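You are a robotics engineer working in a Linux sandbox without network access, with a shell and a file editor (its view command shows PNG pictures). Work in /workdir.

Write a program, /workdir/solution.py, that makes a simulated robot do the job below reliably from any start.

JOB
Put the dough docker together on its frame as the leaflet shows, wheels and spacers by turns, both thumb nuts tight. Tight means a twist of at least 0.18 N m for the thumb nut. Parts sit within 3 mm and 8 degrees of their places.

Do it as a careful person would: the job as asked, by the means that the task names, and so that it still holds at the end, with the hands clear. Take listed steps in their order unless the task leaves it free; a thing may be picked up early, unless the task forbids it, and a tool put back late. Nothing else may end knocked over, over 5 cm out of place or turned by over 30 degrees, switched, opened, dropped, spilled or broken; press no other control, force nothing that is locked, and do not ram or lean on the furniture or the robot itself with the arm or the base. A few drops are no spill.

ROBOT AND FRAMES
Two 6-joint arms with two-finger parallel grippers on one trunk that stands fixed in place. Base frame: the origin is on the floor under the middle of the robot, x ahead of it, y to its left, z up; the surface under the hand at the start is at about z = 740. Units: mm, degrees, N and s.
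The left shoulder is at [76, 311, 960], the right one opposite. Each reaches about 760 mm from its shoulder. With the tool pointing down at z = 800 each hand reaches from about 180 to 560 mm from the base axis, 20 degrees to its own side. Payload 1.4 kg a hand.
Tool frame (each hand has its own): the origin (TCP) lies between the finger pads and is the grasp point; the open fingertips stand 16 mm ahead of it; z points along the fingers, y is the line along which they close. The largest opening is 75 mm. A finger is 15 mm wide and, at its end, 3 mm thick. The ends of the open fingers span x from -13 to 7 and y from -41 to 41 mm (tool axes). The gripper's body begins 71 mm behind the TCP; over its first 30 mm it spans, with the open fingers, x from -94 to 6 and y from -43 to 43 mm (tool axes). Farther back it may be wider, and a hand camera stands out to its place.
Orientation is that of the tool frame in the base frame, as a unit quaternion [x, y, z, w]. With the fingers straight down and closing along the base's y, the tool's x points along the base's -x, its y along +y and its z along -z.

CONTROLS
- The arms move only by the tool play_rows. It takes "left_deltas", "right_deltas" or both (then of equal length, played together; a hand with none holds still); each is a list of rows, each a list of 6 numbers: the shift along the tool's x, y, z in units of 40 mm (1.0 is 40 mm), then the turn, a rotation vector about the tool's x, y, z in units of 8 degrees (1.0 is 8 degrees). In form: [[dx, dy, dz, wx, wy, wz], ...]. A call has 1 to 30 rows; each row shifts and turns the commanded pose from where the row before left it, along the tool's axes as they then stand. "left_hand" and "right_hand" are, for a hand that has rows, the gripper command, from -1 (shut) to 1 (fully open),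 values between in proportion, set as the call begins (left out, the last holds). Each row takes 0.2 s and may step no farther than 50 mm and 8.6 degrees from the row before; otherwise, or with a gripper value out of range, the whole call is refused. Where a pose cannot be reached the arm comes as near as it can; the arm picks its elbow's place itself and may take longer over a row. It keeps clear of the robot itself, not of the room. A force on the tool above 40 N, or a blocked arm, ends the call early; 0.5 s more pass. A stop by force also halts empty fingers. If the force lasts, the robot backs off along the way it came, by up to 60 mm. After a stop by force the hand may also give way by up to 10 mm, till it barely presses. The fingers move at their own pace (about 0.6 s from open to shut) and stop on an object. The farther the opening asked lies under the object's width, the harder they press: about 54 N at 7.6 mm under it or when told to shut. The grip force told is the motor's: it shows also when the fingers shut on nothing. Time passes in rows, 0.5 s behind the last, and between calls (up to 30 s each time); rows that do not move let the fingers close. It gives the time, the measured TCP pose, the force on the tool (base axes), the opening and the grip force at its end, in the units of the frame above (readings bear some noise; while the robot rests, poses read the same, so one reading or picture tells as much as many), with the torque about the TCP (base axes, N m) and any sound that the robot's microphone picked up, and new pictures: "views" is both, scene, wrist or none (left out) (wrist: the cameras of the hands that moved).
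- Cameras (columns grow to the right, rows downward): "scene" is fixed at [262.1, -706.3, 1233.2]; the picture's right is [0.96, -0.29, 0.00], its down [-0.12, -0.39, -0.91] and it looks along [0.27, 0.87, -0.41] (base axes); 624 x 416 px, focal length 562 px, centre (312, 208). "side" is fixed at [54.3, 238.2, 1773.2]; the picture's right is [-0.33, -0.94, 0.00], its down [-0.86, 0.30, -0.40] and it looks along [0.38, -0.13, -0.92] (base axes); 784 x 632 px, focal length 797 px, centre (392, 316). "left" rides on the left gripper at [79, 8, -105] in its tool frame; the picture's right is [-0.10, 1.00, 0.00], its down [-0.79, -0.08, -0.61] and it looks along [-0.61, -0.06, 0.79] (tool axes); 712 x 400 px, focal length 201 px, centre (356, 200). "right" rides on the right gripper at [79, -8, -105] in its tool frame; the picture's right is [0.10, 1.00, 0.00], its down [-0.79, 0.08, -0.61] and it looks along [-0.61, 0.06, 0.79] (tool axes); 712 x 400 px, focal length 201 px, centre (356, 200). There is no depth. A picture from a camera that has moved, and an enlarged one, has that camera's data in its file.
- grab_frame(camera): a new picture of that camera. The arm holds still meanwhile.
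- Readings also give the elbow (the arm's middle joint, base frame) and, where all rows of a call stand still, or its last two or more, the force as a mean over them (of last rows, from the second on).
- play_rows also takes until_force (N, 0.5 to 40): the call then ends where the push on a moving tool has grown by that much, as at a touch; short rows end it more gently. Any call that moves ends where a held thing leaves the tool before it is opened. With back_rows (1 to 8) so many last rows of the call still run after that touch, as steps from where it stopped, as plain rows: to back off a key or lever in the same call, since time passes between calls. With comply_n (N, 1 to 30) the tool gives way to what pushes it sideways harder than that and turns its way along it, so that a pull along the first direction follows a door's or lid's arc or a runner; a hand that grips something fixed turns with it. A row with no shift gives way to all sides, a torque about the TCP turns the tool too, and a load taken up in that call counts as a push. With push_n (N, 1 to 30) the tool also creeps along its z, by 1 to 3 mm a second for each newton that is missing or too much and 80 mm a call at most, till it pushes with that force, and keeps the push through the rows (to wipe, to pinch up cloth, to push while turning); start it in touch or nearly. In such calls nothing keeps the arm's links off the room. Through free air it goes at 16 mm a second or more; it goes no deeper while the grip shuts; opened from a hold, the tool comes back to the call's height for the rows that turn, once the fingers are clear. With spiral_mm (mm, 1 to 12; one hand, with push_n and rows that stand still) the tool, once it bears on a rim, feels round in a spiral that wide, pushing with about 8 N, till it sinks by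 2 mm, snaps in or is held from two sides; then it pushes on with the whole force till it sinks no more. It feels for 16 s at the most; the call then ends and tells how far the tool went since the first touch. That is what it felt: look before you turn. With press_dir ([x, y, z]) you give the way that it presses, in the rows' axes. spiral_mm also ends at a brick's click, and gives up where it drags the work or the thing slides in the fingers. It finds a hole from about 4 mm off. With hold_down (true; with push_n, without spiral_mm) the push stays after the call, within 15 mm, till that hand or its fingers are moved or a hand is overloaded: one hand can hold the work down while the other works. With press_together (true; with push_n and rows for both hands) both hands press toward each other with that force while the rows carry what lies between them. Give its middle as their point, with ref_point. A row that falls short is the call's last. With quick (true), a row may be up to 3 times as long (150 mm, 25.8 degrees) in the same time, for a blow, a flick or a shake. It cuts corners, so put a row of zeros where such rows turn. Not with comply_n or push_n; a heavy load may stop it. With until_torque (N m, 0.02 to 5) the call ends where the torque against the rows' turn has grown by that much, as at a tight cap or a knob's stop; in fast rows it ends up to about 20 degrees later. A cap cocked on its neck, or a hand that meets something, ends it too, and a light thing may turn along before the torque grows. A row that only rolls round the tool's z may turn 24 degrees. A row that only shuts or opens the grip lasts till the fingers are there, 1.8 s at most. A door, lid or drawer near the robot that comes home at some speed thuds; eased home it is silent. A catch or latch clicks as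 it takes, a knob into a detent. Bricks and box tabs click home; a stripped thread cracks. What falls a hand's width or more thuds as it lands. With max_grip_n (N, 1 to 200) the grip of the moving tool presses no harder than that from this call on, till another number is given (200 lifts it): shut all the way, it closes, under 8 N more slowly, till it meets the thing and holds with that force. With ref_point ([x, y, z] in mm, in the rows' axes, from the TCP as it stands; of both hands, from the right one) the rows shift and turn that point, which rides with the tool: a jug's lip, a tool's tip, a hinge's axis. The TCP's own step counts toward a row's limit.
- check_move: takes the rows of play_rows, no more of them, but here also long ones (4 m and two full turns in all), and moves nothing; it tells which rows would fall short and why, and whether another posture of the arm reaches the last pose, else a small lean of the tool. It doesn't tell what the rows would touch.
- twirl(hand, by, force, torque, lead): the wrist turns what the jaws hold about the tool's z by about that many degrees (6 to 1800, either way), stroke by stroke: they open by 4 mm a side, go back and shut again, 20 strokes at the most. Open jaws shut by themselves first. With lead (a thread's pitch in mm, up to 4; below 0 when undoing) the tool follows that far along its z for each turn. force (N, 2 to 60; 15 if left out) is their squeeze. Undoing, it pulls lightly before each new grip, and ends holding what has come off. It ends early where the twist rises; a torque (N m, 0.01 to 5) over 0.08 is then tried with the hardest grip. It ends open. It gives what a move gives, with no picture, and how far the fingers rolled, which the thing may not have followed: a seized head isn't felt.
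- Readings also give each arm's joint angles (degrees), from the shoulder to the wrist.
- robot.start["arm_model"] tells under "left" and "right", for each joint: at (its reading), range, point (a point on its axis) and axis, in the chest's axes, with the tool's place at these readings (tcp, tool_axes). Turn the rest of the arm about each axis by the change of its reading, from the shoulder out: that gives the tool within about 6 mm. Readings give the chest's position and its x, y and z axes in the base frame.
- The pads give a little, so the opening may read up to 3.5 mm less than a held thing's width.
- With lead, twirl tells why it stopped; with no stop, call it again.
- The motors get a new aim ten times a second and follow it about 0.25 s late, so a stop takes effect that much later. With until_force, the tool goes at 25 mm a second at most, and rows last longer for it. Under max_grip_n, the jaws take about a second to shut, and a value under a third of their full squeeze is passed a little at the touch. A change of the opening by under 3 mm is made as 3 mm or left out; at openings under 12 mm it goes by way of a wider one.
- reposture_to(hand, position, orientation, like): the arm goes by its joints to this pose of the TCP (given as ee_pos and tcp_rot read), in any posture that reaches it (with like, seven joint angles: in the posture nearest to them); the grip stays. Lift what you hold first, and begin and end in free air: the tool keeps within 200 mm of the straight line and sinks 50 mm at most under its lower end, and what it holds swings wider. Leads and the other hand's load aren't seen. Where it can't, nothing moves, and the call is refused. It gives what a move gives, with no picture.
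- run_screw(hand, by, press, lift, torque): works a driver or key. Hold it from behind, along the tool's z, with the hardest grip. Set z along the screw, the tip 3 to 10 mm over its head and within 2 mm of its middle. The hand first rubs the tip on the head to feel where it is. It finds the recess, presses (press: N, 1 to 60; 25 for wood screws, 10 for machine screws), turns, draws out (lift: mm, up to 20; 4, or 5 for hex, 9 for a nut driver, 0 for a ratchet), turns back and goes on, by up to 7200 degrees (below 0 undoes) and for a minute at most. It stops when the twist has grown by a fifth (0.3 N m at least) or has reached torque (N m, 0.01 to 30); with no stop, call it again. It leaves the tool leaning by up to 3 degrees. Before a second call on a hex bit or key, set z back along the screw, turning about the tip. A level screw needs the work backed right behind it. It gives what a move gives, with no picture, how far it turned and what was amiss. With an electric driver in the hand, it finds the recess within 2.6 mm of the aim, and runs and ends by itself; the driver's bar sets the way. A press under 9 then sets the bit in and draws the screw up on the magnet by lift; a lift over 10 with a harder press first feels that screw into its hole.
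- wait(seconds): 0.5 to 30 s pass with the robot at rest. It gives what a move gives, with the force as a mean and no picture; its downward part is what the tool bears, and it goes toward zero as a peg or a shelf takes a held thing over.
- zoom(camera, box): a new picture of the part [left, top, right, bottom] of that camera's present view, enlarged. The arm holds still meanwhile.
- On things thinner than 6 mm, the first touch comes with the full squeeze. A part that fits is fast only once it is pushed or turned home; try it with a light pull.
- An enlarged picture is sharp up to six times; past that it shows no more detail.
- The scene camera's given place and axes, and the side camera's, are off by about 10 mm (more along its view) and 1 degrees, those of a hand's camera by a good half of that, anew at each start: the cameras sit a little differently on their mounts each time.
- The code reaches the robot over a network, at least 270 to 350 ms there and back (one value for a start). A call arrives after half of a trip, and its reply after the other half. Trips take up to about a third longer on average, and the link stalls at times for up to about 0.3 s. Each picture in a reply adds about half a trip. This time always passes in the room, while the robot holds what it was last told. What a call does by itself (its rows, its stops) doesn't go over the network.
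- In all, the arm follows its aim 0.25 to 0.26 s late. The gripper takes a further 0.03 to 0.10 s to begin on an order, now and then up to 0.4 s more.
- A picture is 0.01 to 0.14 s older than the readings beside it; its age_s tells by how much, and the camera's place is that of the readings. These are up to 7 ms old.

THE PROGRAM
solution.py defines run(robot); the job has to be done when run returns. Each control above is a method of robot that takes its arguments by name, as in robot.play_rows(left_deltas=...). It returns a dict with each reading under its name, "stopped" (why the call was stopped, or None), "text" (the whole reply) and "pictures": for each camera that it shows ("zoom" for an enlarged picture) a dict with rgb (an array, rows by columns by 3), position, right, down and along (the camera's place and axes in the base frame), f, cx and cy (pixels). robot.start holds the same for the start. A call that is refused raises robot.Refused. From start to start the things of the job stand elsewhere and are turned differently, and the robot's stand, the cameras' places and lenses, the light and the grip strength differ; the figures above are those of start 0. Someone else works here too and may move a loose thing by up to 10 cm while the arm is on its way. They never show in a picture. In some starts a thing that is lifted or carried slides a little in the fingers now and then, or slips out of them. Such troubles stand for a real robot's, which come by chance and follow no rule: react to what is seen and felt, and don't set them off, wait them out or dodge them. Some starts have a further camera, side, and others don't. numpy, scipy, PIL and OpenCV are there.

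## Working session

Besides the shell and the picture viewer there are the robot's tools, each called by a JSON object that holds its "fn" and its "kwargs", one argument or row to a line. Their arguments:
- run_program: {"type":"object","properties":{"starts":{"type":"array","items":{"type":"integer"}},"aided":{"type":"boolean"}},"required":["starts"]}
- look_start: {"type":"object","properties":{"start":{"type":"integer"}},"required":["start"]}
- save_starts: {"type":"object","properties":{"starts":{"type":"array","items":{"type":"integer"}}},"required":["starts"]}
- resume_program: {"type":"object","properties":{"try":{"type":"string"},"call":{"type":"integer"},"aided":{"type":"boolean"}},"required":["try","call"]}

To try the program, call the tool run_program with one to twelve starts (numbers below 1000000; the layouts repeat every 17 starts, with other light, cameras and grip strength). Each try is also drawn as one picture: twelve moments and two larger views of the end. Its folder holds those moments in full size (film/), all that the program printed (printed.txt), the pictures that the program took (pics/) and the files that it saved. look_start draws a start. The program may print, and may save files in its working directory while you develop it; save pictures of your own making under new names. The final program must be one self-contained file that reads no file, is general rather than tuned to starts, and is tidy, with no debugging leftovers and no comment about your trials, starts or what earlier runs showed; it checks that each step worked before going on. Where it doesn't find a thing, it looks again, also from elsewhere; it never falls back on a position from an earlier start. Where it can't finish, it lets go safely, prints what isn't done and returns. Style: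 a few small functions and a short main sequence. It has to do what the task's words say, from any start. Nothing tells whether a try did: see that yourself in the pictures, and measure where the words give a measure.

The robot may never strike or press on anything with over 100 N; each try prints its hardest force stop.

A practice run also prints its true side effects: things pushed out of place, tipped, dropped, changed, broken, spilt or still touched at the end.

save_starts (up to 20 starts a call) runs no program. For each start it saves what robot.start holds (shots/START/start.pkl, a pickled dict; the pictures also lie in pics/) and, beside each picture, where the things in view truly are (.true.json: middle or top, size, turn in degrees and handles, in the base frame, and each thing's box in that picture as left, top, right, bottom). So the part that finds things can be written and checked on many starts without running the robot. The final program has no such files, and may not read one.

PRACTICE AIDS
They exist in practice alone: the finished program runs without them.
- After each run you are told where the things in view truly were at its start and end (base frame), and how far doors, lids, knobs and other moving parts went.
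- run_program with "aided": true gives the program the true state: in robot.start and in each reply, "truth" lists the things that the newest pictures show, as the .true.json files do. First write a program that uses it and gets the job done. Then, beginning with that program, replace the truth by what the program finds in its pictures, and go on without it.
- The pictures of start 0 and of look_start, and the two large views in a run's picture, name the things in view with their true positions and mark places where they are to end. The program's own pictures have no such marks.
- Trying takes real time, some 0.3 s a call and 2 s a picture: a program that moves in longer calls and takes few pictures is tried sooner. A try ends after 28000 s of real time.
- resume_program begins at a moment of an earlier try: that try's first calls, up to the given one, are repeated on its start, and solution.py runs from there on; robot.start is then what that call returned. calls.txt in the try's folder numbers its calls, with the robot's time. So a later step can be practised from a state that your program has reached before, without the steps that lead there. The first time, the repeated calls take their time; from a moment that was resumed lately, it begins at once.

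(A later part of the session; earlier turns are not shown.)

```bash
cd /workdir && cat src/b_fit.py src/c_models.py src/f_kinds.py
```

```text
# ---------------------------------------------------------------- fitting outlines to pictures

# Weights on the logarithm of red, green and blue that are larger inside a thing than beside it.
WOOD, STEEL, GREEN = (1, 0, -1), (-1, 0, 1), (-0.6, 1, -0.4)
LIGHT, DARK, ANY = (0.33, 0.33, 0.33), (-0.33, -0.33, -0.33), (0, 0, 0)


class Picture:
    def __init__(self, shot):
        self.rgb = shot['rgb'][..., :3].astype(np.float32)
        self.f, self.centre = shot['f'], np.array([shot['cx'], shot['cy']]) - 0.5
        self.size = np.array(self.rgb.shape[1::-1])
        self.free = np.pad(np.ones(self.size[::-1] - 8, np.uint8), 4)
        axes = np.array([shot['right'], shot['down'], shot['along']]).T
        self.read_pose = pose(Rotation.from_matrix(axes).as_matrix(), shot['position'])

    def project(self, points):
        return self.f * points[..., :2] / np.maximum(points[..., 2:], 1) + self.centre

    def hide(self, points):
        """Leaves out what is covered by a block with these corners."""
        hull = cv2.convexHull(self.project(points).round().astype(np.int32))
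        cv2.fillConvexPoly(self.free, hull, 0)
        cv2.polylines(self.free, [hull], True, 0, int(3 + self.f / 100))

    def shows(self, pixels):
        pixels = np.clip(pixels, 0, self.size - 1).astype(int)
        return self.free[pixels[..., 1], pixels[..., 0]] > 0

    def sample(self, pixels):
        grid = pixels.reshape(len(pixels), -1, 2).astype(np.float32)
        colours = cv2.remap(self.rgb, grid, None, cv2.INTER_LINEAR, borderMode=cv2.BORDER_REPLICATE)
        return colours.reshape(pixels.shape[:-1] + (3,))


# An outline has a row for each sample: its place, its direction, the way outwards and the tone inside.

def line(a, b, out, tone, step=3.0):
    a, b = np.array(a, float), np.array(b, float)
    n = max(2, int(norm(b - a) / step))
    places = a + np.outer((np.arange(n) + 0.5) / n, b - a)
    return np.c_[places, np.tile(np.r_[unit(b - a), out, tone], (n, 1))]


def circle(centre, radius, tone, n=48):
    """A level circle, or with a radius for each of the n samples any closed curve round the centre."""
    angle = np.arange(n) * 2 * np.pi / n
    out = np.c_[np.cos(angle), np.sin(angle), 0 * angle]
    places = centre + np.reshape(radius, (-1, 1)) * out
    along = unit(np.roll(places, -1, 0) - np.roll(places, 1, 0))
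    return np.c_[places, along, np.cross(along, Z), np.tile(tone, (n, 1))]


def drum(radius, half, eye, tone, n=48, bevel=0.0):
    """The rims of an upright cylinder: its silhouette, and the near edge of the face that shows."""
    rows = []
    for s in (-1, 1):
        rim, lip = circle(s * (half - bevel) * Z, radius, tone, n), circle(s * half * Z, radius - bevel, tone, n)
        rim[:, 8] = lip[:, 8] = s
        view, face = eye - rim[:, :3], s * eye[2] > half
        side, slope = (view[:, :2] * rim[:, 6:8]).sum(1) > 0, (view * rim[:, 6:9]).sum(1) > 0
        rows += [rim[side != slope], lip[slope != face], toneless(lip[slope & face & (side | (bevel > 0))])]
    return np.vstack(rows)


def toneless(outline):
    return np.c_[outline[:, :9], 0 * outline[:, 9:]]


def rounded(outline, radius, eye):
    """The silhouette of a body that lies this much outside the one outlined, with round edges."""
    normal = unit(np.cross(outline[:, 3:6], outline[:, :3] - eye))
    normal *= np.sign((normal * outline[:, 6:9]).sum(1, keepdims=True))
    return np.c_[outline[:, :3] + radius * normal, outline[:, 3:6], normal, outline[:, 9:]]


def thinned(outline, eye):
    """Leaves out samples where they crowd together in the eye's view."""
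    view = outline[:, :3] - eye
    spacing = norm(np.cross(outline[:, 3:6], unit(view)), axis=1) * norm(view, axis=1).min() / norm(view, axis=1)
    return outline[np.diff(np.floor(np.cumsum(spacing)), prepend=0) > 0]


def moved(outline, T):
    return np.c_[apply(T, outline[:, :3]), outline[:, 3:6] @ T[:3, :3].T, outline[:, 6:9] @ T[:3, :3].T, outline[:, 9:]]


def clear_of(solids, outline, eye, span=(-90, 70)):
    """The samples whose lines of sight meet no solid within this span in front of them and behind them."""
    rays = outline[:, None, :3] + unit(outline[:, None, :3] - eye) * np.arange(*span, 3.0)[:, None]
    return outline[clearance(solids, rays) > 0]


def flanks(a, b, radii, eye, tone, step=3.0):
    """The two silhouette lines of a cylinder or slim cone from a to b."""
    a, b = np.array(a, float), np.array(b, float)
    ra, rb = np.broadcast_to(radii, 2)
    axis = unit(b - a)
    along = (eye - a) @ axis
    view = eye - a - along * axis
    cos = np.clip((ra + (rb - ra) * along / norm(b - a)) / norm(view), -1, 1)
    outs = [cos * unit(view) + s * np.sqrt(1 - cos ** 2) * np.cross(axis, unit(view)) for s in (-1, 1)]
    return np.vstack([line(a + ra * o, b + rb * o, o, tone, step) for o in outs])


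def box(low, high, eye, tone, inner=None, step=3.0):
    """The silhouette of a box and, with a tone for them, the edges between its visible faces."""
    ends = np.array([low, high], float)
    seen = np.array([eye < ends[0], eye > ends[1]])
    rows = [np.zeros((0, 12))]
    for k, a, b in np.ndindex(3, 2, 2):
        i, j = (k + 1) % 3, (k + 2) % 3
        faces = int(seen[a, i]) + int(seen[b, j])
        if faces == 1 or (faces == 2 and inner is not None):
            edge, out = ends.copy(), np.zeros(3)
            edge[:, i], edge[:, j], out[i], out[j] = ends[a, i], ends[b, j], 2 * a - 1, 2 * b - 1
            rows.append(line(*edge, out, tone if faces == 1 else inner, step))
    return np.vstack(rows)


def contour(picture, T, outline):
    """Pixels and outward normals of an outline whose pose in the camera is T."""
    points = apply(T, outline[:, :3])
    pixels = picture.project(points)
    along = picture.project(points + 0.1 * outline[:, 3:6] @ T[:3, :3].T) - pixels
    out = picture.project(points + 0.1 * outline[:, 6:9] @ T[:3, :3].T) - pixels
    normals = unit(np.c_[along[:, 1], -along[:, 0]])
    return pixels, normals * np.where((normals * out).sum(1) < 0, -1, 1)[:, None]


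def find_edges(picture, pixels, normals, tones, reach):
    """For each sample, how far along its normal the best edge of the right tone lies, and its weight."""
    k = np.arange(-reach - 3, reach + 4.0)
    base = pixels[:, None] + k[:, None] * normals[:, None]
    across = np.c_[-normals[:, 1], normals[:, 0]][:, None]
    profile = sum(picture.sample(base + a * across) for a in (-1, 0, 1)) / 3
    slope = norm(profile[:, 2:] - profile[:, :-2], axis=2)[:, 1:-1]
    tone = (np.log(profile + 8) * tones[:, None]).sum(2)
    drop = (tone[:, :-6] + tone[:, 1:-5] - tone[:, 6:] - tone[:, 5:-1]) / 2
    right_tone = np.where(tones.any(1)[:, None], np.clip(drop / 0.25, 0, 1), 1)
    middle = slope[:, 1:-1]
    strength = middle / (middle + 12) * right_tone * (middle >= slope[:, :-2]) * (middle >= slope[:, 2:])
    best = np.argmax(strength * np.exp(-0.5 * (k[3:-3] / (0.9 * reach)) ** 2), 1)
    rows = np.arange(len(pixels))
    a, b, c = (slope[rows, best + i] for i in range(3))
    offset = k[3:-3][best] + np.clip(0.5 * (a - c) / np.minimum(a - 2 * b + c, -1e-3), -0.5, 0.5)
    return offset, np.clip((strength[rows, best] - 0.2) / 0.4, 0, 1)


def fit(model, picture, T, sigma, reaches=(16, 11, 7, 5, 3, 3)):
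    """Refines the pose T of a model in the camera; sigma tells how far it may be off, in its own axes.

    Returns the pose, the share of the outline that was found, and the pose's information matrix.
    """
    start, prior = T, np.diag(1 / np.square(sigma))
    for reach in reaches:
        outline = model(inv(T)[:3, 3])
        pixels, normals = contour(picture, T, outline)
        seen = picture.shows(pixels)
        if seen.sum() < 12:
            return start, 0.0, prior
        outline, pixels, normals = outline[seen], pixels[seen], normals[seen]
        offset, found = find_edges(picture, pixels, normals, outline[:, 9:], reach)
        edges = pixels + offset[:, None] * normals
        for step in range(5):
            points = apply(T, outline[:, :3])
            miss = ((edges - picture.project(points)) * normals).sum(1)
            pull = np.c_[normals, -(normals * points[:, :2]).sum(1) / points[:, 2]]
            pull = pull * picture.f / points[:, 2:] @ T[:3, :3]
            jacobian = np.c_[pull, np.cross(outline[:, :3], pull)]
            scale = max(0.7, 0.5 * reach * 0.7 ** step) if reach > 3 else 0.7
            weight = found / (1 + (miss / scale) ** 2) ** 2 / (2 * scale) ** 2
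            information = jacobian.T @ (jacobian * weight[:, None]) + prior
            T = T @ untwist(np.linalg.solve(
                information, jacobian.T @ (weight * miss) + prior @ twist(inv(T) @ start)))
    return T, np.sum((found > 0.3) & (abs(miss) < 1.5)) / max(seen.sum(), 0.5 * len(seen)), information


def slide(model, picture, T, reach):
    """Swings a pose about the camera, by up to reach pixels, to where the model's tones match best."""
    outline = model(inv(T)[:3, 3])
    outline = outline[::1 + len(outline) // 200]
    pixels, normals = contour(picture, T, outline)
    step = max(1.0, reach / 20)
    k = np.arange(-reach, reach + 1, step)
    shifts = np.stack(np.meshgrid(k, k), -1).reshape(-1, 2)
    places, gap = pixels[:, None] + shifts, max(3, 1.5 * step) * normals[:, None]
    contrast = np.log(picture.sample(places - gap) + 8) - np.log(picture.sample(places + gap) + 8)
    tones = outline[:, None, 9:]
    match = np.where(tones.any(2), (contrast * tones).sum(2), abs(contrast).mean(2))
    match = np.clip(match / 0.3, -1, 1) * picture.shows(places)
    middle = np.clip(pixels, 0, picture.size).mean(0) - picture.centre
    best = middle + shifts[np.argmax(match.mean(0))]
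    return pose(rot(turn_onto(np.r_[middle, picture.f], np.r_[best, picture.f]))) @ T


# ---------------------------------------------------------------- outlines of the things, as seen from an eye

LEANING = pose(rot(30 * DEG * Y))


def nest_outline(eye):
    rows = []
    for s in (-1, 1):
        x, tone = (40.3 * s, LIGHT) if s * eye[0] > 40 else (39.4 * s, WOOD)
        rows.append(line([x, -70, 0], [x, 70, 0], s * X, tone))
        y, tone = (71.0 * s, LIGHT) if s * eye[1] > 71 else (70.8 * s, WOOD)
        rows.append(line([-39, y, 0], [39, y, 0], s * Y, tone))
        rows.append(line([13.3 * s, -39, 0], [13.3 * s, 39, 0], s * X, STEEL))
        rows.append(line([-13, 39.9 * s, 0], [13, 39.9 * s, 0], s * Y, STEEL))
    return np.vstack(rows + [post_outline(eye), flanks([0, ROD_Y, 4], [0, ROD_Y, 92], 3.98, eye, ANY)])


def post_outline(eye):
    edges = box([-4, POST_Y - 4, 2], [4, POST_Y + 4, 86], eye, ANY)
    return edges[abs(edges[:, 5]) > 0.9]


def stud_outline(eye, y):
    foot = circle([0, y, STUD_TOP - 12.4], 3.98, ANY, 32)
    return np.vstack([circle([0, y, STUD_TOP], 3, ANY, 24), flanks([0, y, 97], [0, y, 105], 3.98, eye, ANY, 0.8),
                      foot[(unit(eye - foot[:, :3]) * foot[:, 6:9]).sum(1) > 0.2]])


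def frame_outline(eye):
    return np.vstack([nest_outline(eye), stud_outline(eye, ROD_Y), stud_outline(eye, POST_Y)])


def board_outline(eye):
    return box([-94, -99, -9], [94, 99, 0], eye, WOOD, ANY, 4)


def leaflet_outline(eye):
    """It leans back from its lower edge."""
    up = LEANING[:3, 2]
    return np.vstack([line(-210 * Y, 210 * Y, -up, LIGHT, 4), line(297 * up - 210 * Y, 297 * up + 210 * Y, up, ANY, 12)]
                     + [line(s * 210 * Y, s * 210 * Y + 297 * up, s * Y, ANY, 6) for s in (-1, 1)])


def finger_outline(opening):
    rows = []
    for s in (-1, 1):
        def place(x, thickness, z):
            return x, s * (opening / 2 + thickness), z
        rows += [line(place(5.06, 0.8, 13.6), place(5.06, 2.2, 13.6), X + Z, DARK, 0.3),
                 line(place(5.0, 3.49, 10), place(5.29, 7.62, -13.7), s * Y, DARK, 1.5),
                 line(place(5.29, 7.62, -13.7), place(5.6, 16.34, -35), s * Y, DARK, 1.5),
                 line(place(-7.86, 0, 13.17), place(-40.66, 1.47, -25), -s * Y, DARK, 2)]
    return np.vstack(rows)


def bore(centre, radius, half, eye, tone):
    """The mouth of a hole on the face that is turned to the eye, if there is one."""
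    return circle(centre + np.sign(eye[2]) * half * Z, radius, tone, 32)[:32 * (abs(eye[2]) > half + 8)]


def wheel_outline(eye):
    spikes = []
    for out in rot(np.outer(range(10), 36 * DEG * Z)) @ X:
        view = unit(25.89 * out - eye)
        side = unit(np.cross(view, out))
        end = np.cross(side, view)
        tip = 25.89 * out + 1.77 * end
        spikes += [flanks(18.5 * out, 25.89 * out, (3.17, 1.77), eye, LIGHT, 1.4),
                   line(tip - 0.3 * side, tip + 0.3 * side, end, LIGHT)]
    return np.vstack([clear_of([Solid((17, 6))], np.vstack(spikes), eye), drum(17, 6, eye, LIGHT, 90),
                      bore(0, 4.45, 6, eye, DARK)])


def spacer_outline(eye):
    return np.vstack([drum(9.47, 6.02, eye, GREEN, 64), flanks(-5.3 * Z, 5.3 * Z, 9.47, eye, GREEN, 0.9),
                      bore(0, 4.47, 6.02, eye, DARK)])


def nut_outline(eye):
    """The knob is centred on the origin, with the brass boss below it."""
    lobes = 13.95 - 0.77 * np.maximum(0, np.cos(np.arange(96) * 30 * DEG) + 0.06)
    knob, rim = drum(lobes, 5.5, eye, DARK, 96, 0.93), circle(0, lobes, DARK, 96)[:, :3]
    sideways = angle_about(Z, -eye, rim - eye)
    sides = [line(p - 4.5 * Z, p + 4.5 * Z, unit(p), DARK, 0.9) for p in rim[[sideways.argmin(), sideways.argmax()]]]
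    boss = np.vstack([drum(8, 9.53, eye, WOOD), flanks(-9.53 * Z, -5.5 * Z, 8, eye, WOOD, 0.5)])
    boss = boss[boss[:, 2] < 0]
    return np.vstack([knob[knob[:, 9:].any(1)], *sides[:2 * (norm(eye[:2]) > 20 + abs(eye[2]) / 3)],
                      bore(0, 4.24, 5.5, eye, DARK) if eye[2] > 0 else bore(0, 4.24, 9.53, eye, ANY),
                      clear_of([Solid((13.3, 5.3))], boss, eye) if eye[2] > -5.5 else boss])


def plate_outline(eye):
    half = np.array([12.25, 38.25, 1.75])
    return thinned(np.vstack([rounded(box(-half, half, eye, ANY, step=0.8), 0.75, eye)]
                             + [bore(y * Y, 4.7, 2.45, eye, ANY) for y in (ROD_Y, POST_Y)]), eye)


def handle_outline(eye):
    """The tube lies along z, the grip along x."""
    half, along = np.array([6.52, 6.52, 42.5]), pose(rot(90 * DEG * Y))
    tube = rounded(box(-half, half, eye, GREEN, step=2.3), 2.6, eye)
    own = at(inv(along), eye)
    end = drum(6.1, 113.4, own, GREEN, 32)
    end = end[end[:, 9:].any(1)]
    grip = np.vstack([flanks(17.9 * Z, 34.1 * Z, (7.75, 11.3), own, GREEN, 2.3),
                      flanks(34.1 * Z, 113.4 * Z, 11.3, own, GREEN, 2.3), rounded(end[end[:, 2] > 0], 5.2, own)])
    mouth = [line(R @ [4.5, -4, 0], R @ [4.5, 4, 0], R @ X, DARK, 1.6) for R in rot(np.outer(range(4), 90 * DEG * Z))]
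    mouth = moved(np.vstack(mouth), pose(p=np.sign(eye[2]) * 45.1 * Z))[:20 * (abs(eye[2]) > 70)]
    return np.vstack([clear_of([Solid((11.3, 48), along @ pose(p=60 * Z))], tube, eye),
                      clear_of([Solid(half + 1)], moved(grip, along), eye), mouth])


# ---------------------------------------------------------------- the kinds of things

PAD = np.array([-1.5, 0, 7])        # the middle of the fingers' pads, in the tool's axes
TILTS = (-28, -15, 0, 15, 25, 32, 38, 43, 47, 51)
ODD_TILTS = (60, 75, 90, 135, -50, -70, -90, -135)      # for parts that do not lie flat
ALL_ROUND = range(0, 360, 45)


@dataclass(eq=False)
class Kind:
    name: str
    count: int
    outline: object
    colour: tuple               # how much lighter, browner and greener than the table it is
    patch: float                # the radius of a patch of this colour
    solids: list
    guesses: np.ndarray         # ways in which it may be found lying at the origin
    turn: tuple                 # how far it may be turned from these, about its own axes
    spins: np.ndarray = None    # turns about its own axes that leave it the same
    grips: dict = None          # poses of the tool in its own axes, under what it costs extra to use them
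    rests: np.ndarray = None    # ways in which it may be set down at the origin
    play: np.ndarray = None     # ways in which it may have turned in its seat
    width: float = 0            # between the fingers
    mouth: float = 0            # the height of its hole's lower end
    squeeze: float = 25

    def __post_init__(self):
        self.hull = np.vstack([solid.points() for solid in self.solids])
        self.radius, self.opening = norm(self.hull, axis=1).max(), self.width + 9
        if self.grips:
            self.holds = np.vstack(list(self.grips.values()))
            self.fees = np.concatenate([[fee] * len(holds) for fee, holds in self.grips.items()])


@dataclass(eq=False)
class Thing:
    kind: Kind
    pose: np.ndarray
    loose: bool = True
    moved: bool = False

    @property
    def place(self):
        return self.pose[:3, 3]

    @property
    def solids(self):
        return [solid.placed(self.pose) for solid in self.kind.solids]

    @property
    def hull(self):
        return apply(self.pose, self.kind.hull)


def pinches(place, headings, tilts=TILTS):
    """Poses of the tool with a pad on either side of a place, the pads' lowest corners at its height."""
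    heading, tilt = (a.ravel() * DEG for a in np.meshgrid(headings, tilts))
    pads = place + np.outer(6.5 * (abs(np.sin(tilt)) + abs(np.cos(tilt))), Z)
    return pointing(pads, heading, tilt) @ pose(p=-PAD)


def lying(height, yaws=(0,), roll=0):
    """Poses at this height over the origin, rolled about x and then turned about z (degrees)."""
    return pose(rot(np.outer(yaws, DEG * Z)) @ rot(roll * DEG * X), height * Z)


def across_grip(place, rolls, tilts):
    """Pinches of a lying handle's grip in the handle's own axes, rolled about the grip by these angles."""
    return np.vstack([inv(lying(0, roll=90 + roll)) @ pinches(place, (0, 180), tilts) for roll in rolls])


NEST = Kind(
    'frame', 1, nest_outline, (0.2, 0.45, 0), 60, guesses=lying(NEST_HEIGHT, (0, -12, 12)), turn=(0.1, 0.1, 0.2),
    solids=[block(-9.5 * Z, (40, 71, 9.5)), block(-17 * Z, (12, 95, 2)),
            block((0, ROD_Y, 54), (4, 54)), block((0, POST_Y, 54), (4, 4, 54))])
BOARD = Kind(
    'board', 1, board_outline, (0.1, 0.5, 0), 100, guesses=lying(10, (0, -12, 12, -24, 24)), turn=(0.002, 0.002, 0.2),
    solids=[block(-5 * Z, (95, 100, 5)), block((58, -16, 16), (13, 6, 17)), block((55, 70, 9), (4, 4, 9)),
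            block((-50, 26, 4), (21, 4, 5)), block((-50, 74, 4), (21, 4, 5))])
LEAFLET = Kind(
    'leaflet', 1, leaflet_outline, (0.5, 0, 0), 100, guesses=lying(0, (0, -6, 6)), turn=(0.003, 0.01, 0.1),
    solids=[block(149 * Z, (1, 210, 148)).placed(LEANING), block((90, 0, 15), (72, 210, 15))])
WHEEL = Kind(
    'wheel', 4, wheel_outline, (0.65, 0, 0), 20, [Solid((17, 6)), Solid((27.5, 2.5))],
    guesses=lying(6, (0, 12, 24)), turn=(0.05, 0.05, 0.3), spins=spins(10),
    grips={0: pinches(0.5 * Z, (0, -8, 8))},
    rests=lying(6, (0, 18)), play=spins(30)[:3], width=34, mouth=-6)
SPACER = Kind(
    'spacer', 3, spacer_outline, (-0.55, -0.1, 0.45), 10, [Solid((9.5, 6))],
    guesses=np.vstack([lying(6), lying(9.5, range(0, 180, 30), 90)]), turn=(0.08, 0.08, 0.1),
    spins=np.vstack([spins(24), spins(24) @ spins(2, X)[1]]),
    grips={0: pinches(-4.5 * Z, [0], TILTS + ODD_TILTS[:3])},
    rests=np.vstack([lying(6), lying(9.5, ALL_ROUND, 25)]), play=spins(1), width=19, mouth=-6)
NUT = Kind(
    'thumb nut', 2, nut_outline, (-1.1, 0, 0), 14, [Solid((14, 5.5)), block(-7.5 * Z, (8, 2))],
    guesses=np.vstack([lying(9.5, (0, 15, 30)), lying(14, ALL_ROUND, 50), lying(14, ALL_ROUND, 90),
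                       lying(5.5, (0, 22), 180)]), turn=(0.2, 0.2, 0.3), spins=spins(8),
    grips={0: np.vstack([pinches(-6.5 * Z, (0, 15, 30)), pinches(-7.5 * Z, (0, 22), ODD_TILTS)])},
    rests=np.vstack([lying(9.5), lying(12, ALL_ROUND[::2], 24), lying(14, ALL_ROUND[::2], 90)]),
    play=spins(24)[:3], width=28, mouth=-9.5)
PLATE = Kind(
    'side plate', 1, plate_outline, (0.35, 0, 0), 20, [Solid((13, 39, 2.5))],
    guesses=lying(21.5, (0, -15, 15, -30, 30, -50, 50, -70, 70, 90)), turn=(0.03, 0.03, 0.2), spins=spins(2),
    grips={fee: pinches(place, [90], TILTS[3:]) for fee, place in ((0, -7 * Z), (0.7, (0, -11, -6)), (1, -2 * Z))},
    rests=lying(2.5, range(0, 180, 30)), play=spins(120, X)[[0, 1, -1]], width=26, mouth=-2.5, squeeze=40)
FLAT = inv(lying(0, roll=90))       # the table's axes in those of a handle that lies on it
HANDLE = Kind(
    'handle', 1, handle_outline, (-0.55, -0.1, 0.5), 26,
    [Solid((9.1, 9.1, 44.5)), Solid((11.3, 55), pose(rot(90 * DEG * Y), 64 * X))],
    guesses=lying(14, range(0, 360, 20), 90) @ pose(p=-35 * X), turn=(0.1, 0.2, 0.1), spins=spins(2, X),
    grips={0: np.vstack([across_grip((62, 0, -8.5), [0], (0, 8, 16, -8, -16, -28, 25, 33, 40, 47)),
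                         across_grip((62, 0, -7.5), (-8, 8), (0, 8, 16, -8, -16)),
                         FLAT @ pinches((0, -27, -7), (-90, 90))]),
           2: FLAT @ pinches((0, -29, -7), (-105, -75, 75, 105), TILTS[5:]),
           3: across_grip((85, 0, -4.5), (-30, 30), (18, 30, -18))},
    rests=lying(11.3, range(0, 360, 30), 90) @ pose(p=-45 * X), play=spins(1), width=22.6, mouth=-44.5, squeeze=45)
RACK = pose(p=(-49, 50, 12))        # where the board's two ribs bear the side plate
PARTS = [HANDLE, WHEEL, SPACER, NUT, PLATE]
ROUND = [WHEEL, SPACER, NUT]

# The leaflet's steps: each part and its seat in the nest's axes.
STEPS = [((WHEEL, SPACER)[k % 2], pose(p=(0, ROD_Y, 9 + 12 * k))) for k in range(7)] + [
    (HANDLE, pose(rot(-90 * DEG * Z), (0, POST_Y, 44.5))), (PLATE, pose(p=91 * Z)),
    (NUT, pose(p=(0, POST_Y, 102.5))), (NUT, pose(p=(0, ROD_Y, 102.5)))]
```

```bash
cd /workdir && cat src/d_arm.py src/e_calib.py; ls runs | tail -30; cat t41.py; cat t48.py
```

```text
# ---------------------------------------------------------------- an arm

JOINTS = [0, 1, 3, 4, 5, 6]
ELBOW_LEAST = 29 * DEG      # the arm is all but straight there
WRIST_RADIUS = 46.0
CROSSING = 892.0            # the height above which the hands cross the bench
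FRICTION = np.array([0.14, 0.36, 0.16, 0.14, 0.15, 0.16]) * DEG      # how far each joint trails its aim


# Sections of a finger from its tip to its root: place along z, far edge, thickness.
FINGER = [(13.5, -8, 3.2), (-14, -31, 7.6), (-25, -41, 12), (-35, -54, 16.4), (-65, -94, 30)]


def hand_blocks(opening):
    """The fingers and the gripper's body in the tool's axes, as blocks of eight corners."""
    blocks = [corners(pose(p=[-44, 0, -86]), [50, 43, 17]), corners(pose(p=[-44, 0, -170]), [28, 28, 67])]
    for s in (-1, 1):
        cuts = [[(x, s * (opening / 2 + y), z) for x in (far, 5.3) for y in (0, thick)] for z, far, thick in FINGER]
        blocks += [a + b for a, b in zip(cuts, cuts[1:])]
    return np.array(blocks)


@cache
def hand_points(opening):
    """Points all over the hand and its camera, with the margin that each is to keep from things."""
    blocks = hand_blocks(opening)
    camera = [corners(pose(p=[79, 0, -105]), [13, 21, 13]), corners(pose(p=[25, 0, -112]), [40, 8, 6])]
    points = np.vstack([skin(blocks[0], 12), skin(blocks[1], 22)] + [skin(b, 9) for b in [*blocks[2:], *camera]])
    points = points[np.unique(np.round(points / (5, 3, 5)), axis=0, return_index=True)[1]]
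    return points, np.interp(points[:, 2], [-70, -20, 5], [2.5, 0.5, -1.5])


def in_plane(v, out):
    """Vectors in an arm's upright plane, as complex numbers: height + outwards * i."""
    return v[..., 2] + 1j * (v * out).sum(-1)


class Arm:
    """One arm with its camera. Poses are true ones: the readings corrected by the calibration."""

    def __init__(self, robot, side):
        self.robot, self.side = robot, side
        start, model = robot.start, robot.start['arm_model'][side]
        chest = pose(np.array(start['chest axes']).T, start['chest position'])
        self.zero = np.array(model['at'])[JOINTS] * DEG
        self.limits = np.array(model['range'])[JOINTS].T * DEG
        self.points = apply(chest, np.array(model['point'])[JOINTS])
        self.axes = unit(np.array(model['axis'])[JOINTS] @ chest[:3, :3].T)
        self.home = chest @ pose(Rotation.from_matrix(np.array(model['tool_axes']).T).as_matrix(), model['tcp'])
        self.base, self.out = self.points[0] * [1, 1, 0], np.cross(self.axes[1], Z)
        wrist = self.points[4] + (self.points[5] - self.points[4]) @ self.axes[4] * self.axes[4]
        bends = in_plane(np.vstack([self.points[1:4], wrist]) - self.base, self.out)
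        self.wrist, self.shoulder, self.links = at(inv(self.home), wrist), bends[0], np.diff(bends)
        self.offsets, self.lead, self.sag = np.zeros((3, 6))
        self.take(start)
        self.target, self.aim = self.angles(self.read_pose), self.read_pose
        self.lens = Picture(start['pictures'][side])
        self.mount = self.nominal_mount = inv(self.read_pose) @ self.lens.read_pose

    def take(self, reply):
        self.read_pose = pose(Rotation.from_quat(reply[self.side + '_tcp_rot']).as_matrix(),
                              reply[self.side + '_ee_pos'])
        self.opening, self.reply = reply[self.side + '_grip_width'], reply

    # kinematics

    def forward(self, q):
        """The tool's pose at these joint angles."""
        T, turns = np.eye(4), rot((q - self.zero)[..., None] * self.axes)
        for k, point in enumerate(self.points):
            T = T @ pose(turns[..., k, :, :], point - turns[..., k, :, :] @ point)
        return T @ self.home

    def stretch(self, goal):
        """For tool poses: the way outwards, the last link's direction, and the span of upper arm and forearm."""
        wrist = at(goal, self.wrist) - self.base
        out = unit(wrist * [1, 1, 0])
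        way = np.exp(1j * np.angle(in_plane(goal[..., :3, 2], out)))
        return out, way, in_plane(wrist, out) - abs(self.links[2]) * way - self.shoulder

    @property
    def longest(self):
        return abs(self.links[0] + self.links[1] * np.exp(1j * (ELBOW_LEAST + self.offsets[2] - self.zero[2])))

    def slack(self, goal):
        """How much farther than these true poses the arm could reach."""
        return self.longest - abs(self.stretch(goal)[2])

    def angles(self, goal, longest=np.inf):
        """The joint angles for tool poses, or for the nearest ones with a span no longer than this."""
        out, way, span = self.stretch(goal)
        upper, fore, _ = abs(self.links)
        span = span * np.minimum(1, longest / abs(span))
        cos = (upper ** 2 + abs(span) ** 2 - fore ** 2) / (2 * upper * abs(span))
        elbow = upper * span / abs(span) * np.exp(-1j * np.arccos(np.clip(cos, -1, 1)))
        pitches = np.angle(np.stack([elbow, span - elbow, way], -1) / self.links)
        swivel = (bearing(out) - bearing(self.out))[..., None] * self.axes[0, 2]
        arm = rot(swivel * self.axes[0]) @ rot(pitches[..., 2:] * self.axes[1])
        rest = np.swapaxes(arm, -1, -2) @ goal[..., :3, :3] @ self.home[:3, :3].T
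        yaw = angle_about(self.axes[4], self.axes[5], rest @ self.axes[5])
        roll = angle_about(self.axes[5], self.axes[4] @ rest, self.axes[4])
        turns = np.concatenate([swivel, np.diff(pitches, prepend=0), np.stack([yaw, roll], -1)], -1)
        middle = self.limits.mean(0)
        return middle + wrap(self.zero + turns - middle)

    def room(self, goal):
        """How far the joints stay from their limits, and the wrist from the table; below zero is out of reach."""
        q = self.angles(goal) - self.offsets
        joints = np.minimum(q - self.limits[0], self.limits[1] - q).min(-1)
        height = (self.shoulder + self.stretch(goal)[2]).real - TABLE - WRIST_RADIUS
        return np.minimum(joints, np.minimum(5 + self.slack(goal), height) / 2 * DEG)

    def azimuth(self, point):
        return bearing(point - self.base)

    @property
    def pose(self):
        return self.forward(self.angles(self.read_pose) + self.offsets)

    @property
    def goal(self):
        return self.forward(self.target + self.offsets)

    @property
    def miss(self):
        return (self.pose - self.goal)[:3, 3]

    # motion

    def command(self, rows, opening=None, **options):
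        if opening is not None:
            options[self.side + '_hand'] = float(np.clip(opening / 37.5 - 1, -1, 1))
        try:
            self.take(self.robot.play_rows(**{self.side + '_deltas': np.round(rows, 6).tolist()}, **options))
            stopped = self.reply['stopped'] or 'out of reach' in self.reply['text'] and 'out of reach'
        except self.robot.Refused as refusal:
            stopped = refusal
        if stopped:
            self.target, self.aim = self.angles(self.read_pose), self.read_pose
            if 'until_torque' not in options:
                raise Trouble(f'the {self.side} arm was stopped: {stopped}')
        return not stopped

    def play(self, path, free=True, **options):
        """Goes through these true poses, a row each, aiming off for friction and sag; tells whether all ran.

        After a free move, what it fell short by is taken into the sag.
        """
        aims, angles = [self.aim], self.angles(np.asarray(path), self.longest) - self.offsets
        for q in np.clip(angles, self.limits[0] + 2 * DEG, self.limits[1] - 2 * DEG):
            self.lead = np.clip(self.lead + 3 * (q - self.target), -FRICTION, FRICTION)
            self.target, T = q, self.forward(q + self.lead)
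            aims += list(between(aims[-1], pose(rot(self.sag[3:]) @ T[:3, :3], T[:3, 3] + self.sag[:3]), 48, 8.4))
        aims, self.aim = np.array(aims), aims[-1]
        rows = twist(inv(aims[:-1]) @ aims[1:]) / np.repeat([40, 8 * DEG], 3)
        JOINTLOG(self, self.angles(aims), free)
        if not all(self.command(rows[first:first + 30], **options) for first in range(0, len(rows), 30)):
            return False
        JOINTLOG(self)
        if free:
            short = np.r_[-self.miss, rotvec(self.goal[:3, :3] @ self.pose[:3, :3].T)]
            most = np.repeat([6, DEG], 3)
            self.sag += np.clip(0.2 * norm(self.miss), 0.3, 0.8) * np.clip(short, -most, most)
            self.sag = np.clip(self.sag, -2 * most, 2 * most)
        return True

    def move(self, *goals, mm=30, deg=6, **options):
        """Goes straight through the goals, in rows of about that size."""
        path = [self.goal]
        for goal in goals:
            path += list(between(path[-1], goal, mm, deg))
        return self.play(path[1:], **options)

    def settle(self, within=1.0, tries=4):
        """Makes up for what is left of the way."""
        for _ in range(tries):
            if norm(self.miss) > within:
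                self.move(self.goal)

    def arc(self, start, goal):
        """Poses along the straight line of the joint angles."""
        a, b = self.angles(np.array([start, goal]), self.longest)
        return self.forward(np.linspace(a, b, int(2 + abs(b - a).max() / (15 * DEG))))

    def swing(self, goal, **options):
        return self.move(*self.arc(self.goal, goal)[1:], mm=38, deg=7, **options)

    def raised(self, T, by):
        """This much higher, and as much nearer to the robot as the arm's reach demands."""
        T = shifted(T, max(by, 0) * Z)
        for _ in range(50):
            if self.slack(T) > 0:
                break
            T = shifted(T, 4 * unit((self.base - T[:3, 3]) * [1, 1, 0]))
        return T

    def travel(self, goal, load=np.zeros((1, 3)), opening=None):
        """Goes up, across above the frame's studs and down to the goal; load is points that ride along."""
        points = np.vstack([hand_points(75)[0], load])

        def clear(T):
            return self.raised(T, CROSSING - apply(T, points)[:, 2].min())

        start = self.goal
        if norm((goal - start)[:2, 3]) < 12 and norm(twist(inv(start) @ goal)[3:]) < 6 * DEG:
            marks = []
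        else:
            marks = [self.raised(start, min(40, (clear(start) - start)[2, 3]))]
            marks += [clear(T) for T in self.arc(clear(start), clear(goal))]
        self.move(*marks, goal, mm=36, deg=7, opening=opening)

    def grip(self, opening, rows=3, **options):
        self.command(np.zeros((rows, 6)), opening, **options)

    # seeing

    @property
    def camera(self):
        return self.pose @ self.mount

    def look(self, points=None, with_hand=False):
        """A picture, enlarged on these points, with the camera's true pose; it waits for the arm to rest."""
        box = np.r_[0, 0, self.lens.size]
        if points is not None:
            pixels = np.clip(self.lens.project(apply(inv(self.camera), points)), 0, self.lens.size)
            size = self.lens.size * np.clip((np.ptp(pixels, axis=0) / self.lens.size).max(), 1 / 6, 1)
            corner = np.clip((pixels.min(0) + pixels.max(0) - size) / 2, 0, self.lens.size - size)
            box = np.r_[corner, corner + size]
        for _ in range(4):
            picture = Picture(self.robot.zoom(camera=self.side, box=box.tolist())['pictures']['zoom'])
            before, self.read_pose = self.read_pose, picture.read_pose @ inv(self.nominal_mount)
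            if norm(before[:3, 3] - self.read_pose[:3, 3]) < 1:
                break
        picture.joints, picture.pose = self.angles(self.read_pose), self.camera
        for piece in [] if with_hand else hand_blocks(self.opening):
            picture.hide(apply(inv(self.mount), piece))
        return picture


# ---------------------------------------------------------------- calibration

# Views of the nest: towards it and sideways (mm), height above it, heading and tilt (degrees).
CALIBRATION_VIEWS = [(-130, 0, 200, 0, 20), (-140, 90, 150, -35, 22), (-150, 0, 80, 0, 18), (-190, 0, 130, 0, 42),
                     (-140, -90, 150, 35, 22), (-80, -40, 170, 0, 24), (-130, 40, 120, 10, 35)]
SIDE_VIEWS = [(-80, 50, 150, -25, 35), (-80, -50, 150, 25, 35)]


def facing(arm, nest, view):
    """The tool's pose for such a view."""
    *offset, heading, tilt = view
    azimuth = arm.azimuth(nest[:3, 3])
    return pointing(nest[:3, 3] + rot(azimuth * Z) @ offset, azimuth + heading * DEG, tilt * DEG)


def sight_nest(arm, nest, doubt):
    """A picture with the nest's pose in it, or None; doubt is how far off it may look (radians)."""
    picture = arm.look(corners(shifted(nest, 10 * Z), np.array([45, 75, 25]) + 150 * doubt))
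    T = slide(nest_outline, picture, inv(picture.pose) @ nest, picture.f * doubt)
    for reaches in ((20, 14, 9, 5), (9, 5, 3, 3)):
        T, share, information = fit(nest_outline, picture, T, [30, 30, 30, 0.2, 0.2, 0.2], reaches)
    return (arm, picture, T, information) if share > 0.6 else None


def sight_fingers(arm):
    """The tool's pose in the camera, from the outline of the open fingers; or None."""
    picture = arm.look(apply(arm.pose, [(x, y, z) for y in (-62, 62) for x, z in ((25, 20), (-25, -25))]), True)
    outline, nominal, fits = finger_outline(arm.opening), inv(arm.nominal_mount), []
    for depth in (0, -6, 6, -12, 12):
        T = shifted(nominal, depth * Z)
        T[:3, 3] = slide(lambda eye: outline, picture, T, 0.1 * picture.f)[:3, 3]
        fits.append(fit(lambda eye: outline, picture, T, np.repeat([8, 0.008], 3), (20, 14, 9, 5, 3, 3)))
    T, share, _ = max(fits, key=lambda result: result[1])
    DBG('fingers', [round(f[1], 2) for f in fits], twist(inv(arm.nominal_mount) @ inv(T))[:3])
    return T if share > 0.7 else None


def adjust(arms, nest, sightings, fingers):
    """Finds the joint offsets, the cameras' mounts and the nest's place that agree best with all views."""
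    slack = np.diag(np.repeat([0.7, 0.15 * DEG], 3) ** 2)
    scales = [np.linalg.cholesky(inv(inv(information) + slack)).T for *_, information in sightings]

    def unpack(x):
        place = shifted(nest @ pose(rot(x[2] * Z)), [x[0], x[1], 0])
        return place, {arm: (part[:6], arm.nominal_mount @ untwist(part[6:]))
                       for arm, part in zip(arms, x[3:].reshape(-1, 12))}

    def misfit(x):
        place, own = unpack(x)
        views = [scale @ twist(inv(arm.forward(picture.joints + own[arm][0]) @ own[arm][1] @ T) @ place)
                 for (arm, picture, T, _), scale in zip(sightings, scales)]
        tips = [twist(inv(T) @ inv(own[arm][1])) / np.repeat([0.15, 0.01], 3) for arm, T in fingers]
        return np.concatenate(views + tips + [x / spread])

    spread = np.r_[50, 50, 0.1, np.tile(np.repeat([0.02, 0.04, 5, 0.01], [1, 5, 3, 3]), len(arms))]
    result = least_squares(misfit, 0 * spread, x_scale=spread, loss='soft_l1', f_scale=2, max_nfev=15)
    place, own = unpack(result.x)
    for arm in arms:
        arm.offsets, arm.mount = own[arm]
    DBG('calib', result.x[:3], [np.degrees(a.offsets) for a in arms], 'rms', result.fun[:6 * len(sightings)].std())
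    return place


def calibrate(arms, nest):
    """Looks at the nest from several sides with each arm; returns its exact place."""
    sightings, fingers = [], []
    for arm in arms:
        own = []
        for view in CALIBRATION_VIEWS:
            arm.swing(facing(arm, nest, view), opening=75)
            if arm not in dict(fingers) and (T := sight_fingers(arm)) is not None:
                fingers.append((arm, T))
            if sighting := sight_nest(arm, nest, 0.05 if own else 0.17):
                own.append(sighting)
                if len(own) == 1:
                    nest = adjust(arms, nest, sightings + own, fingers)
        if len(own) < 4 or arm not in dict(fingers):
            raise Trouble(f'the {arm.side} arm could not be calibrated')
        sightings += own
        nest = adjust(arms, nest, sightings, fingers)
        park(arm)
    return nest


def park(arm):
    azimuth = np.sign(arm.base[1]) * 12 * DEG
    arm.travel(pointing(arm.base + rot(azimuth * Z) @ [230, 0, 990], azimuth, 10 * DEG))


028_start27
028_start28
028_start30
028_start31
028_start32
028_start33
029_start35
029_start37
029_start38
029_start40
029_start41
029_start42
029_start44
029_start45
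029_start46
029_start47
029_start49
029_start50
030_start51
030_start53
030_start55
030_start56
030_start57
030_start60
030_start61
030_start62
030_start63
030_start64
030_start65
030_start66
exec(open('solution.py').read())
from vmap import *
import sys,re
LAST=[]
def DBG(*a):LAST[:]=a
OUT=[]
def SHOW(picture,T,outline,name):OUT.append(draw(picture,inv(picture.pose)@T,outline)[::-1,::-1])
def seq(run):
    M=vmap(run);b=RESTORE(f'runs/{run}/cp_step7.pkl')
    L=[l for l in open(f'runs/{run}/log.txt') if re.match(r'plan si|  measure side|  width|  found|TROUBLE|SEATED si|  descent',l)]
    i=next(k for k,l in enumerate(L) if l.startswith('plan si'));L=L[i:]
    V=[v for v in M if 'm_side' in v];j=0;inhand=False
    for l in L:
        if l.startswith('SEATED'):break
        if l.startswith('plan'):side=l.split()[2];tilt=float(l.split()[4][1:]);inhand=False
        elif 'width' in l:inhand='new'
        elif 'TROUBLE' in l:inhand=False
        elif 'measure' in l:
            if inhand:yield b,b.arms[side=='r'],tilt,inhand=='new',M[V[j]],V[j],l;inhand=True
            j+=1
if __name__=='__main__':
  for run in sys.argv[1:]:
    print(run)
    for b,arm,tilt,new,f,v,l in seq(run):
        p=Picture(shot(f));arm.read_pose=p.read_pose@inv(arm.nominal_mount);p.pose=arm.camera;arm.opening=25.2
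        for piece in hand_blocks(25.2):p.hide(apply(inv(arm.mount),piece))
        if new:held=inv(PLATE.holds[np.argmin(abs(np.degrees(np.arcsin(-PLATE.holds[:8,2,0]))-tilt))]);first=None
        t0=time.time();T,share=refine(p,PLATE,arm.pose@held,6,NEST.solids[:0],at(arm.pose,PAD))
        if share>.62:held=inv(arm.pose)@T
        if first is None:first=held
        d=twist(inv(first)@inv(arm.pose)@T);SHOW(p,T,plate_outline,'')
        print(' ',v[:4],'old',l.split()[3],'new %.2f'%share,d[:3],np.degrees(d[3:]),'%.1fs'%(time.time()-t0))
        Image.fromarray(OUT[-1].copy()).save(f'/tmp/p_{run[4:]}_{v[:4]}.jpg')
exec(open('/workdir/solution.py').read())
import sys
np.set_printoptions(precision=1)
for s in sys.argv[1:]:
    b=RESTORE(f'runs/{s}/cp_step7.pkl');p=b.of(PLATE)[0];seat=STEPS[8][1]
    print(s,b.nest[:3,3],'tilts',np.degrees(np.arcsin(-PLATE.holds[:,2,0])).round())
    seats,depth=seat_options(b,PLATE,seat,24);tools=shifted(seats,3*Z)[:,None]@PLATE.holds
    for a in b.arms:print(a.side,'slack',a.slack(tools).max(0)[:7])
    print('seat',seat_costs(b,p,seat));print('take',taking_costs(b,p).min(1));print(describe(b,plan(b,p,seat)))
```

```bash
cd /workdir && cat src/dev.py; cat ev.sh; ./ev.sh '030_*' | cut -c1-200 | head -80
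```

```text
import pickle,time
from PIL import Image
np.set_printoptions(precision=2,suppress=True,linewidth=200)
def DBG(*a):
    with open('log.txt','a') as f: print(*[('%.2f'%x if isinstance(x,(float,np.floating)) else x) for x in a],file=f)
def truth(robot,word,reply=None):
    return [t for t in (reply or robot.start)['truth'] if word in t['name']]
def fixed_zoom(robot,cam,c,half,name=None):
    p=Picture(robot.start['pictures'][cam]);u=p.project(apply(inv(p.read_pose),corners(pose(p=c),half)))
    size=p.size*np.clip((np.ptp(u,axis=0)/p.size).max(),1/6,1);k=np.clip((u.min(0)+u.max(0)-size)/2,0,p.size-size)
    r=robot.zoom(camera=cam,box=np.r_[k,k+size].tolist())
    if name:Image.fromarray(r['pictures']['zoom']['rgb']).save(name+'.png')
    return r
def draw(pic,T,model,scale=1,im=None,col=(255,0,255)):
    if im is None: im=cv2.resize(pic.rgb.astype(np.uint8),None,fx=scale,fy=scale,interpolation=cv2.INTER_CUBIC)
    u,n=contour(pic,T,model(inv(T)[:3,3]))
    for p in u[pic.shows(u)]:cv2.circle(im,tuple(np.round(((p+.5)*scale-.5)*16).astype(int)),10,col,-1,cv2.LINE_AA,4)
    return im
def save(pic,name): Image.fromarray(pic if isinstance(pic,np.ndarray) else pic.rgb.astype(np.uint8)).save(name+'.png')
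def keep(pic): 
    d=dict(pic.__dict__);d['rgb']=pic.rgb.astype(np.uint8);return d
def revive(d):
    p=Picture.__new__(Picture);p.__dict__.update(d);p.rgb=d['rgb'].astype(np.float32);p.__dict__.setdefault('free',np.pad(np.ones(p.size[::-1]-8,np.uint8),4));return p
def dump_state(arms,nest,name='state.pkl'):
    pickle.dump(dict(nest=nest,arms={a.side:{k:(keep(v) if k=='lens' else v) for k,v in a.__dict__.items() if k not in('robot','reply')} for a in arms}),open(name,'wb'))


class Spy:
    """counts calls, keeps the last truth"""
    def __init__(s,r,n=0): s.r=r;s.start=r.start;s.Refused=r.Refused;s.last=r.start;s.n=n;s.t=0
    def __getattr__(s,k):
        def f(**kw):
            x=getattr(s.r,k)(**kw);s.n+=1;s.t=x.get('time',s.t)
            if x.get('truth'):s.last=x
            if x.get('stopped'):DBG('  STOPPED',k,x['stopped'])
            for l in x['text'].split('\n'):
                if 'sound' in l.lower() or 'heard' in l.lower() or 'out of reach' in l:DBG('  SOUND',l)
            return x
        return f
def CHECKPOINT(bench,name):
    r=bench.arms[0].robot
    d=dict(n=r.n,nest=bench.nest,busy=bench.busy and bench.busy.side,things=[(t.kind.name,t.pose,t.loose) for t in bench.things],
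           arms={a.side:{k:(keep(v) if k=='lens' else v) for k,v in a.__dict__.items() if k not in('robot','reply')} for a in bench.arms})
    pickle.dump(d,open(f'cp_{name}.pkl','wb'));DBG('CHECKPOINT',name,'call',r.n,'time',r.t)
def RESTORE(path,robot=None):
    d=pickle.load(open(path,'rb'));arms=[];robot=robot and Spy(robot,d['n'])
    for side,v in d['arms'].items():
        a=Arm.__new__(Arm);a.__dict__.update(v);a.lens=revive(a.lens);a.robot=robot;arms.append(a)
        if a.aim.shape==(6,):
            A,B=a.forward(a.aim),a.forward(a.aim-a.sag);a.aim=A;a.sag=np.r_[(A-B)[:3,3],rotvec(A[:3,:3]@B[:3,:3].T)]
        a.limits[0,2]=2*DEG
        if robot and side+'_ee_pos' in robot.start:a.take(robot.start)
    b=Bench(arms,d['nest']);K={k.name:k for k in [NEST,BOARD,LEAFLET]+PARTS}
    b.things=[Thing(K[n],T,l) for n,T,l in d['things']];b.busy=next((a for a in arms if a.side==d['busy']),None)
    return b
def SHOW(picture,T,outline,name):
    SHOW.n=getattr(SHOW,'n',0)+1
    im=draw(picture,inv(picture.pose)@T,outline) if T is not None else picture.rgb.astype(np.uint8)
    Image.fromarray(im[::-1,::-1].copy()).save(f'v{SHOW.n:03d}_{name.strip()}.jpg',quality=88)


def describe(b,p):
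    if not np.isfinite(p.cost):return '%s@%d,%d INF'%(p.thing.kind.name[:2],*p.thing.place[:2])
    G=p.thing.pose@p.spin@p.hold
    return '%s@%d,%d %s c%.1f t%d h%d%s'%(p.thing.kind.name[:2],*p.thing.place[:2],p.arm.side[0],p.cost,np.degrees(np.arcsin(-G[2,0])),np.degrees(wrap(bearing(np.cross(G[:3,1],Z))-p.arm.azimuth(G[:3,3]))),'' if p.rest is None else ' ->%d,%d y%d T%d'%(*p.rest[:2,3],np.degrees(bearing(p.rest[:3,0])),np.degrees(np.arccos(p.rest[2,2]))))
def TRUE_ERROR(d):
    try:
        r=d.arm.robot;word=d.kind.name.split()[-1];p=(d.bench.load or d.thing).pose[:3,3]
        n=min(truth(r,word,r.last),key=lambda t:norm(np.array(t['centre'])-p));f=truth(r,'frame',r.last)[0]
        return 'true',(np.array(n['centre'])-np.array(f['centre'])).tolist(),'tilts',n['tilt'],f['tilt'],'yaws',n['yaw'],f['yaw']
    except Exception as x:return ''


def JOINTLOG(arm,aims=None,free=None):
    import sys
    if aims is not None:
        f=sys._getframe(2);names=[]
        while f and len(names)<4:names.append(f.f_code.co_name);f=f.f_back
        JOINTLOG.row=dict(side=arm.side,aims=np.array(aims),free=free,target=arm.target.copy(),sag=arm.sag.copy(),lead=arm.lead.copy(),before=arm.angles(arm.read_pose),who=names)
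    else:
        with open('joints.pkl','ab') as f:pickle.dump(dict(JOINTLOG.row,read=arm.angles(arm.read_pose),miss=arm.miss,ft=arm.reply[arm.side+'_ft_force'],tq=arm.reply[arm.side+'_wrist_torque'],n=getattr(arm.robot,'n',0)),f)




def PROBE(w,twist):
    if twist>.09 and 'truth' in w.arm.robot.start:
        w.arm.look(corners(pose(p=w.thing.place),(30,30,20)));DBG('    probe',twist,w.depth,TRUE_ERROR(w))
#!/bin/bash
for d in runs/$1; do echo -n "$(basename $d): "; grep -E "SEATED|CAUGHT|TROUBLE|TIGHT|STOPPED|^END" $d/log.txt | sed -E 's/ t [0-9.]*$//; s/SEATED (.).*/\1/; s/TROUBLE/!/; s/stopped in row.*hand\): //; s/; the commanded.*//; s/where it should be/seen/; s/was found where a hand can take it/found/' | uniq -c | awk '{n=$1;$1="";printf "%s%s;",$0,(n>1?" x" n:"")}' | cut -c1-900; echo; done
030_start51:  w; s; ! a wheel is no longer where it was; w; s; w; s; w; h; s; t; TIGHT 21 13.02 firm 3; t; TIGHT 21 13.28 firm 8; END 1659.30 196.64;

030_start53:  w; s; w; s; w; s; w; h; s; ! the fingers missed the thumb nut; t; TIGHT 21 12.97 firm 3; t; TIGHT 22 13.90 firm 8; END 1624.80 120.06;

030_start55:  ! the fingers missed the handle; w; s; w; s; w; s; w; h; ! the frame is not to be seen in its nest x2; s; t; TIGHT 21 13.67 firm 4; t; TIGHT 22 13.51 firm 8; END 1750.50 152.11;

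030_start56:  w; s; w; s; w; s; w; h; s; t; TIGHT 21 12.96 firm 4; t; TIGHT 22 14.07 firm 8; END 1622.80 130.50;

030_start57:  w; s; w; s; w; s; w; h; s; t; TIGHT 21 14.06 firm 2; t; TIGHT 22 13.75 firm 8; END 1619.20 130.38;

030_start60:  w; s; w; s; w; s; w; h; ! the side plate is not seen x2; s; t; TIGHT 21 12.74 firm 2; t; TIGHT 22 13.38 firm 8; END 2016.70 251.38;

030_start61:  w; s; w; s; w; s; w; h; s; t; TIGHT 21 13.04 firm 4; t; TIGHT 22 13.87 firm 8; END 1469.10 102.67;

030_start62:  ! a wheel is no longer where it was; w; s; w; s; w; s; w; ! the handle lies badly in the fingers; h; s; t; TIGHT 21 13.77 firm 5; t; TIGHT 22 13.30 firm 8; END 1561.20 102.82;

030_start63:  w; s; w; s; w; s; w; h; s; t; TIGHT 21 13.08 firm 3; t; TIGHT 22 14.17 firm 8; END 1440.50 71.89;

030_start64:  w; CAUGHT 84.10; CAUGHT 84.16; CAUGHT 86.31; CAUGHT 84.66; s; w; s; w; s; w; h; s; t; TIGHT 21 12.96 firm 5; t; TIGHT 21 13.39 firm 8; END 1523.00 103.65;

030_start65:  w; s; w; s; w; s; w; h; s; t; TIGHT 21 13.03 firm 1; t; TIGHT 22 13.91 firm 8; END 1486.10 113.49;

030_start66:  w; s; w; s; w; s; w; h; s; t; TIGHT 22 14.51 firm 7; t; TIGHT 21 13.19 firm 8; END 1636.70 115.14;
```

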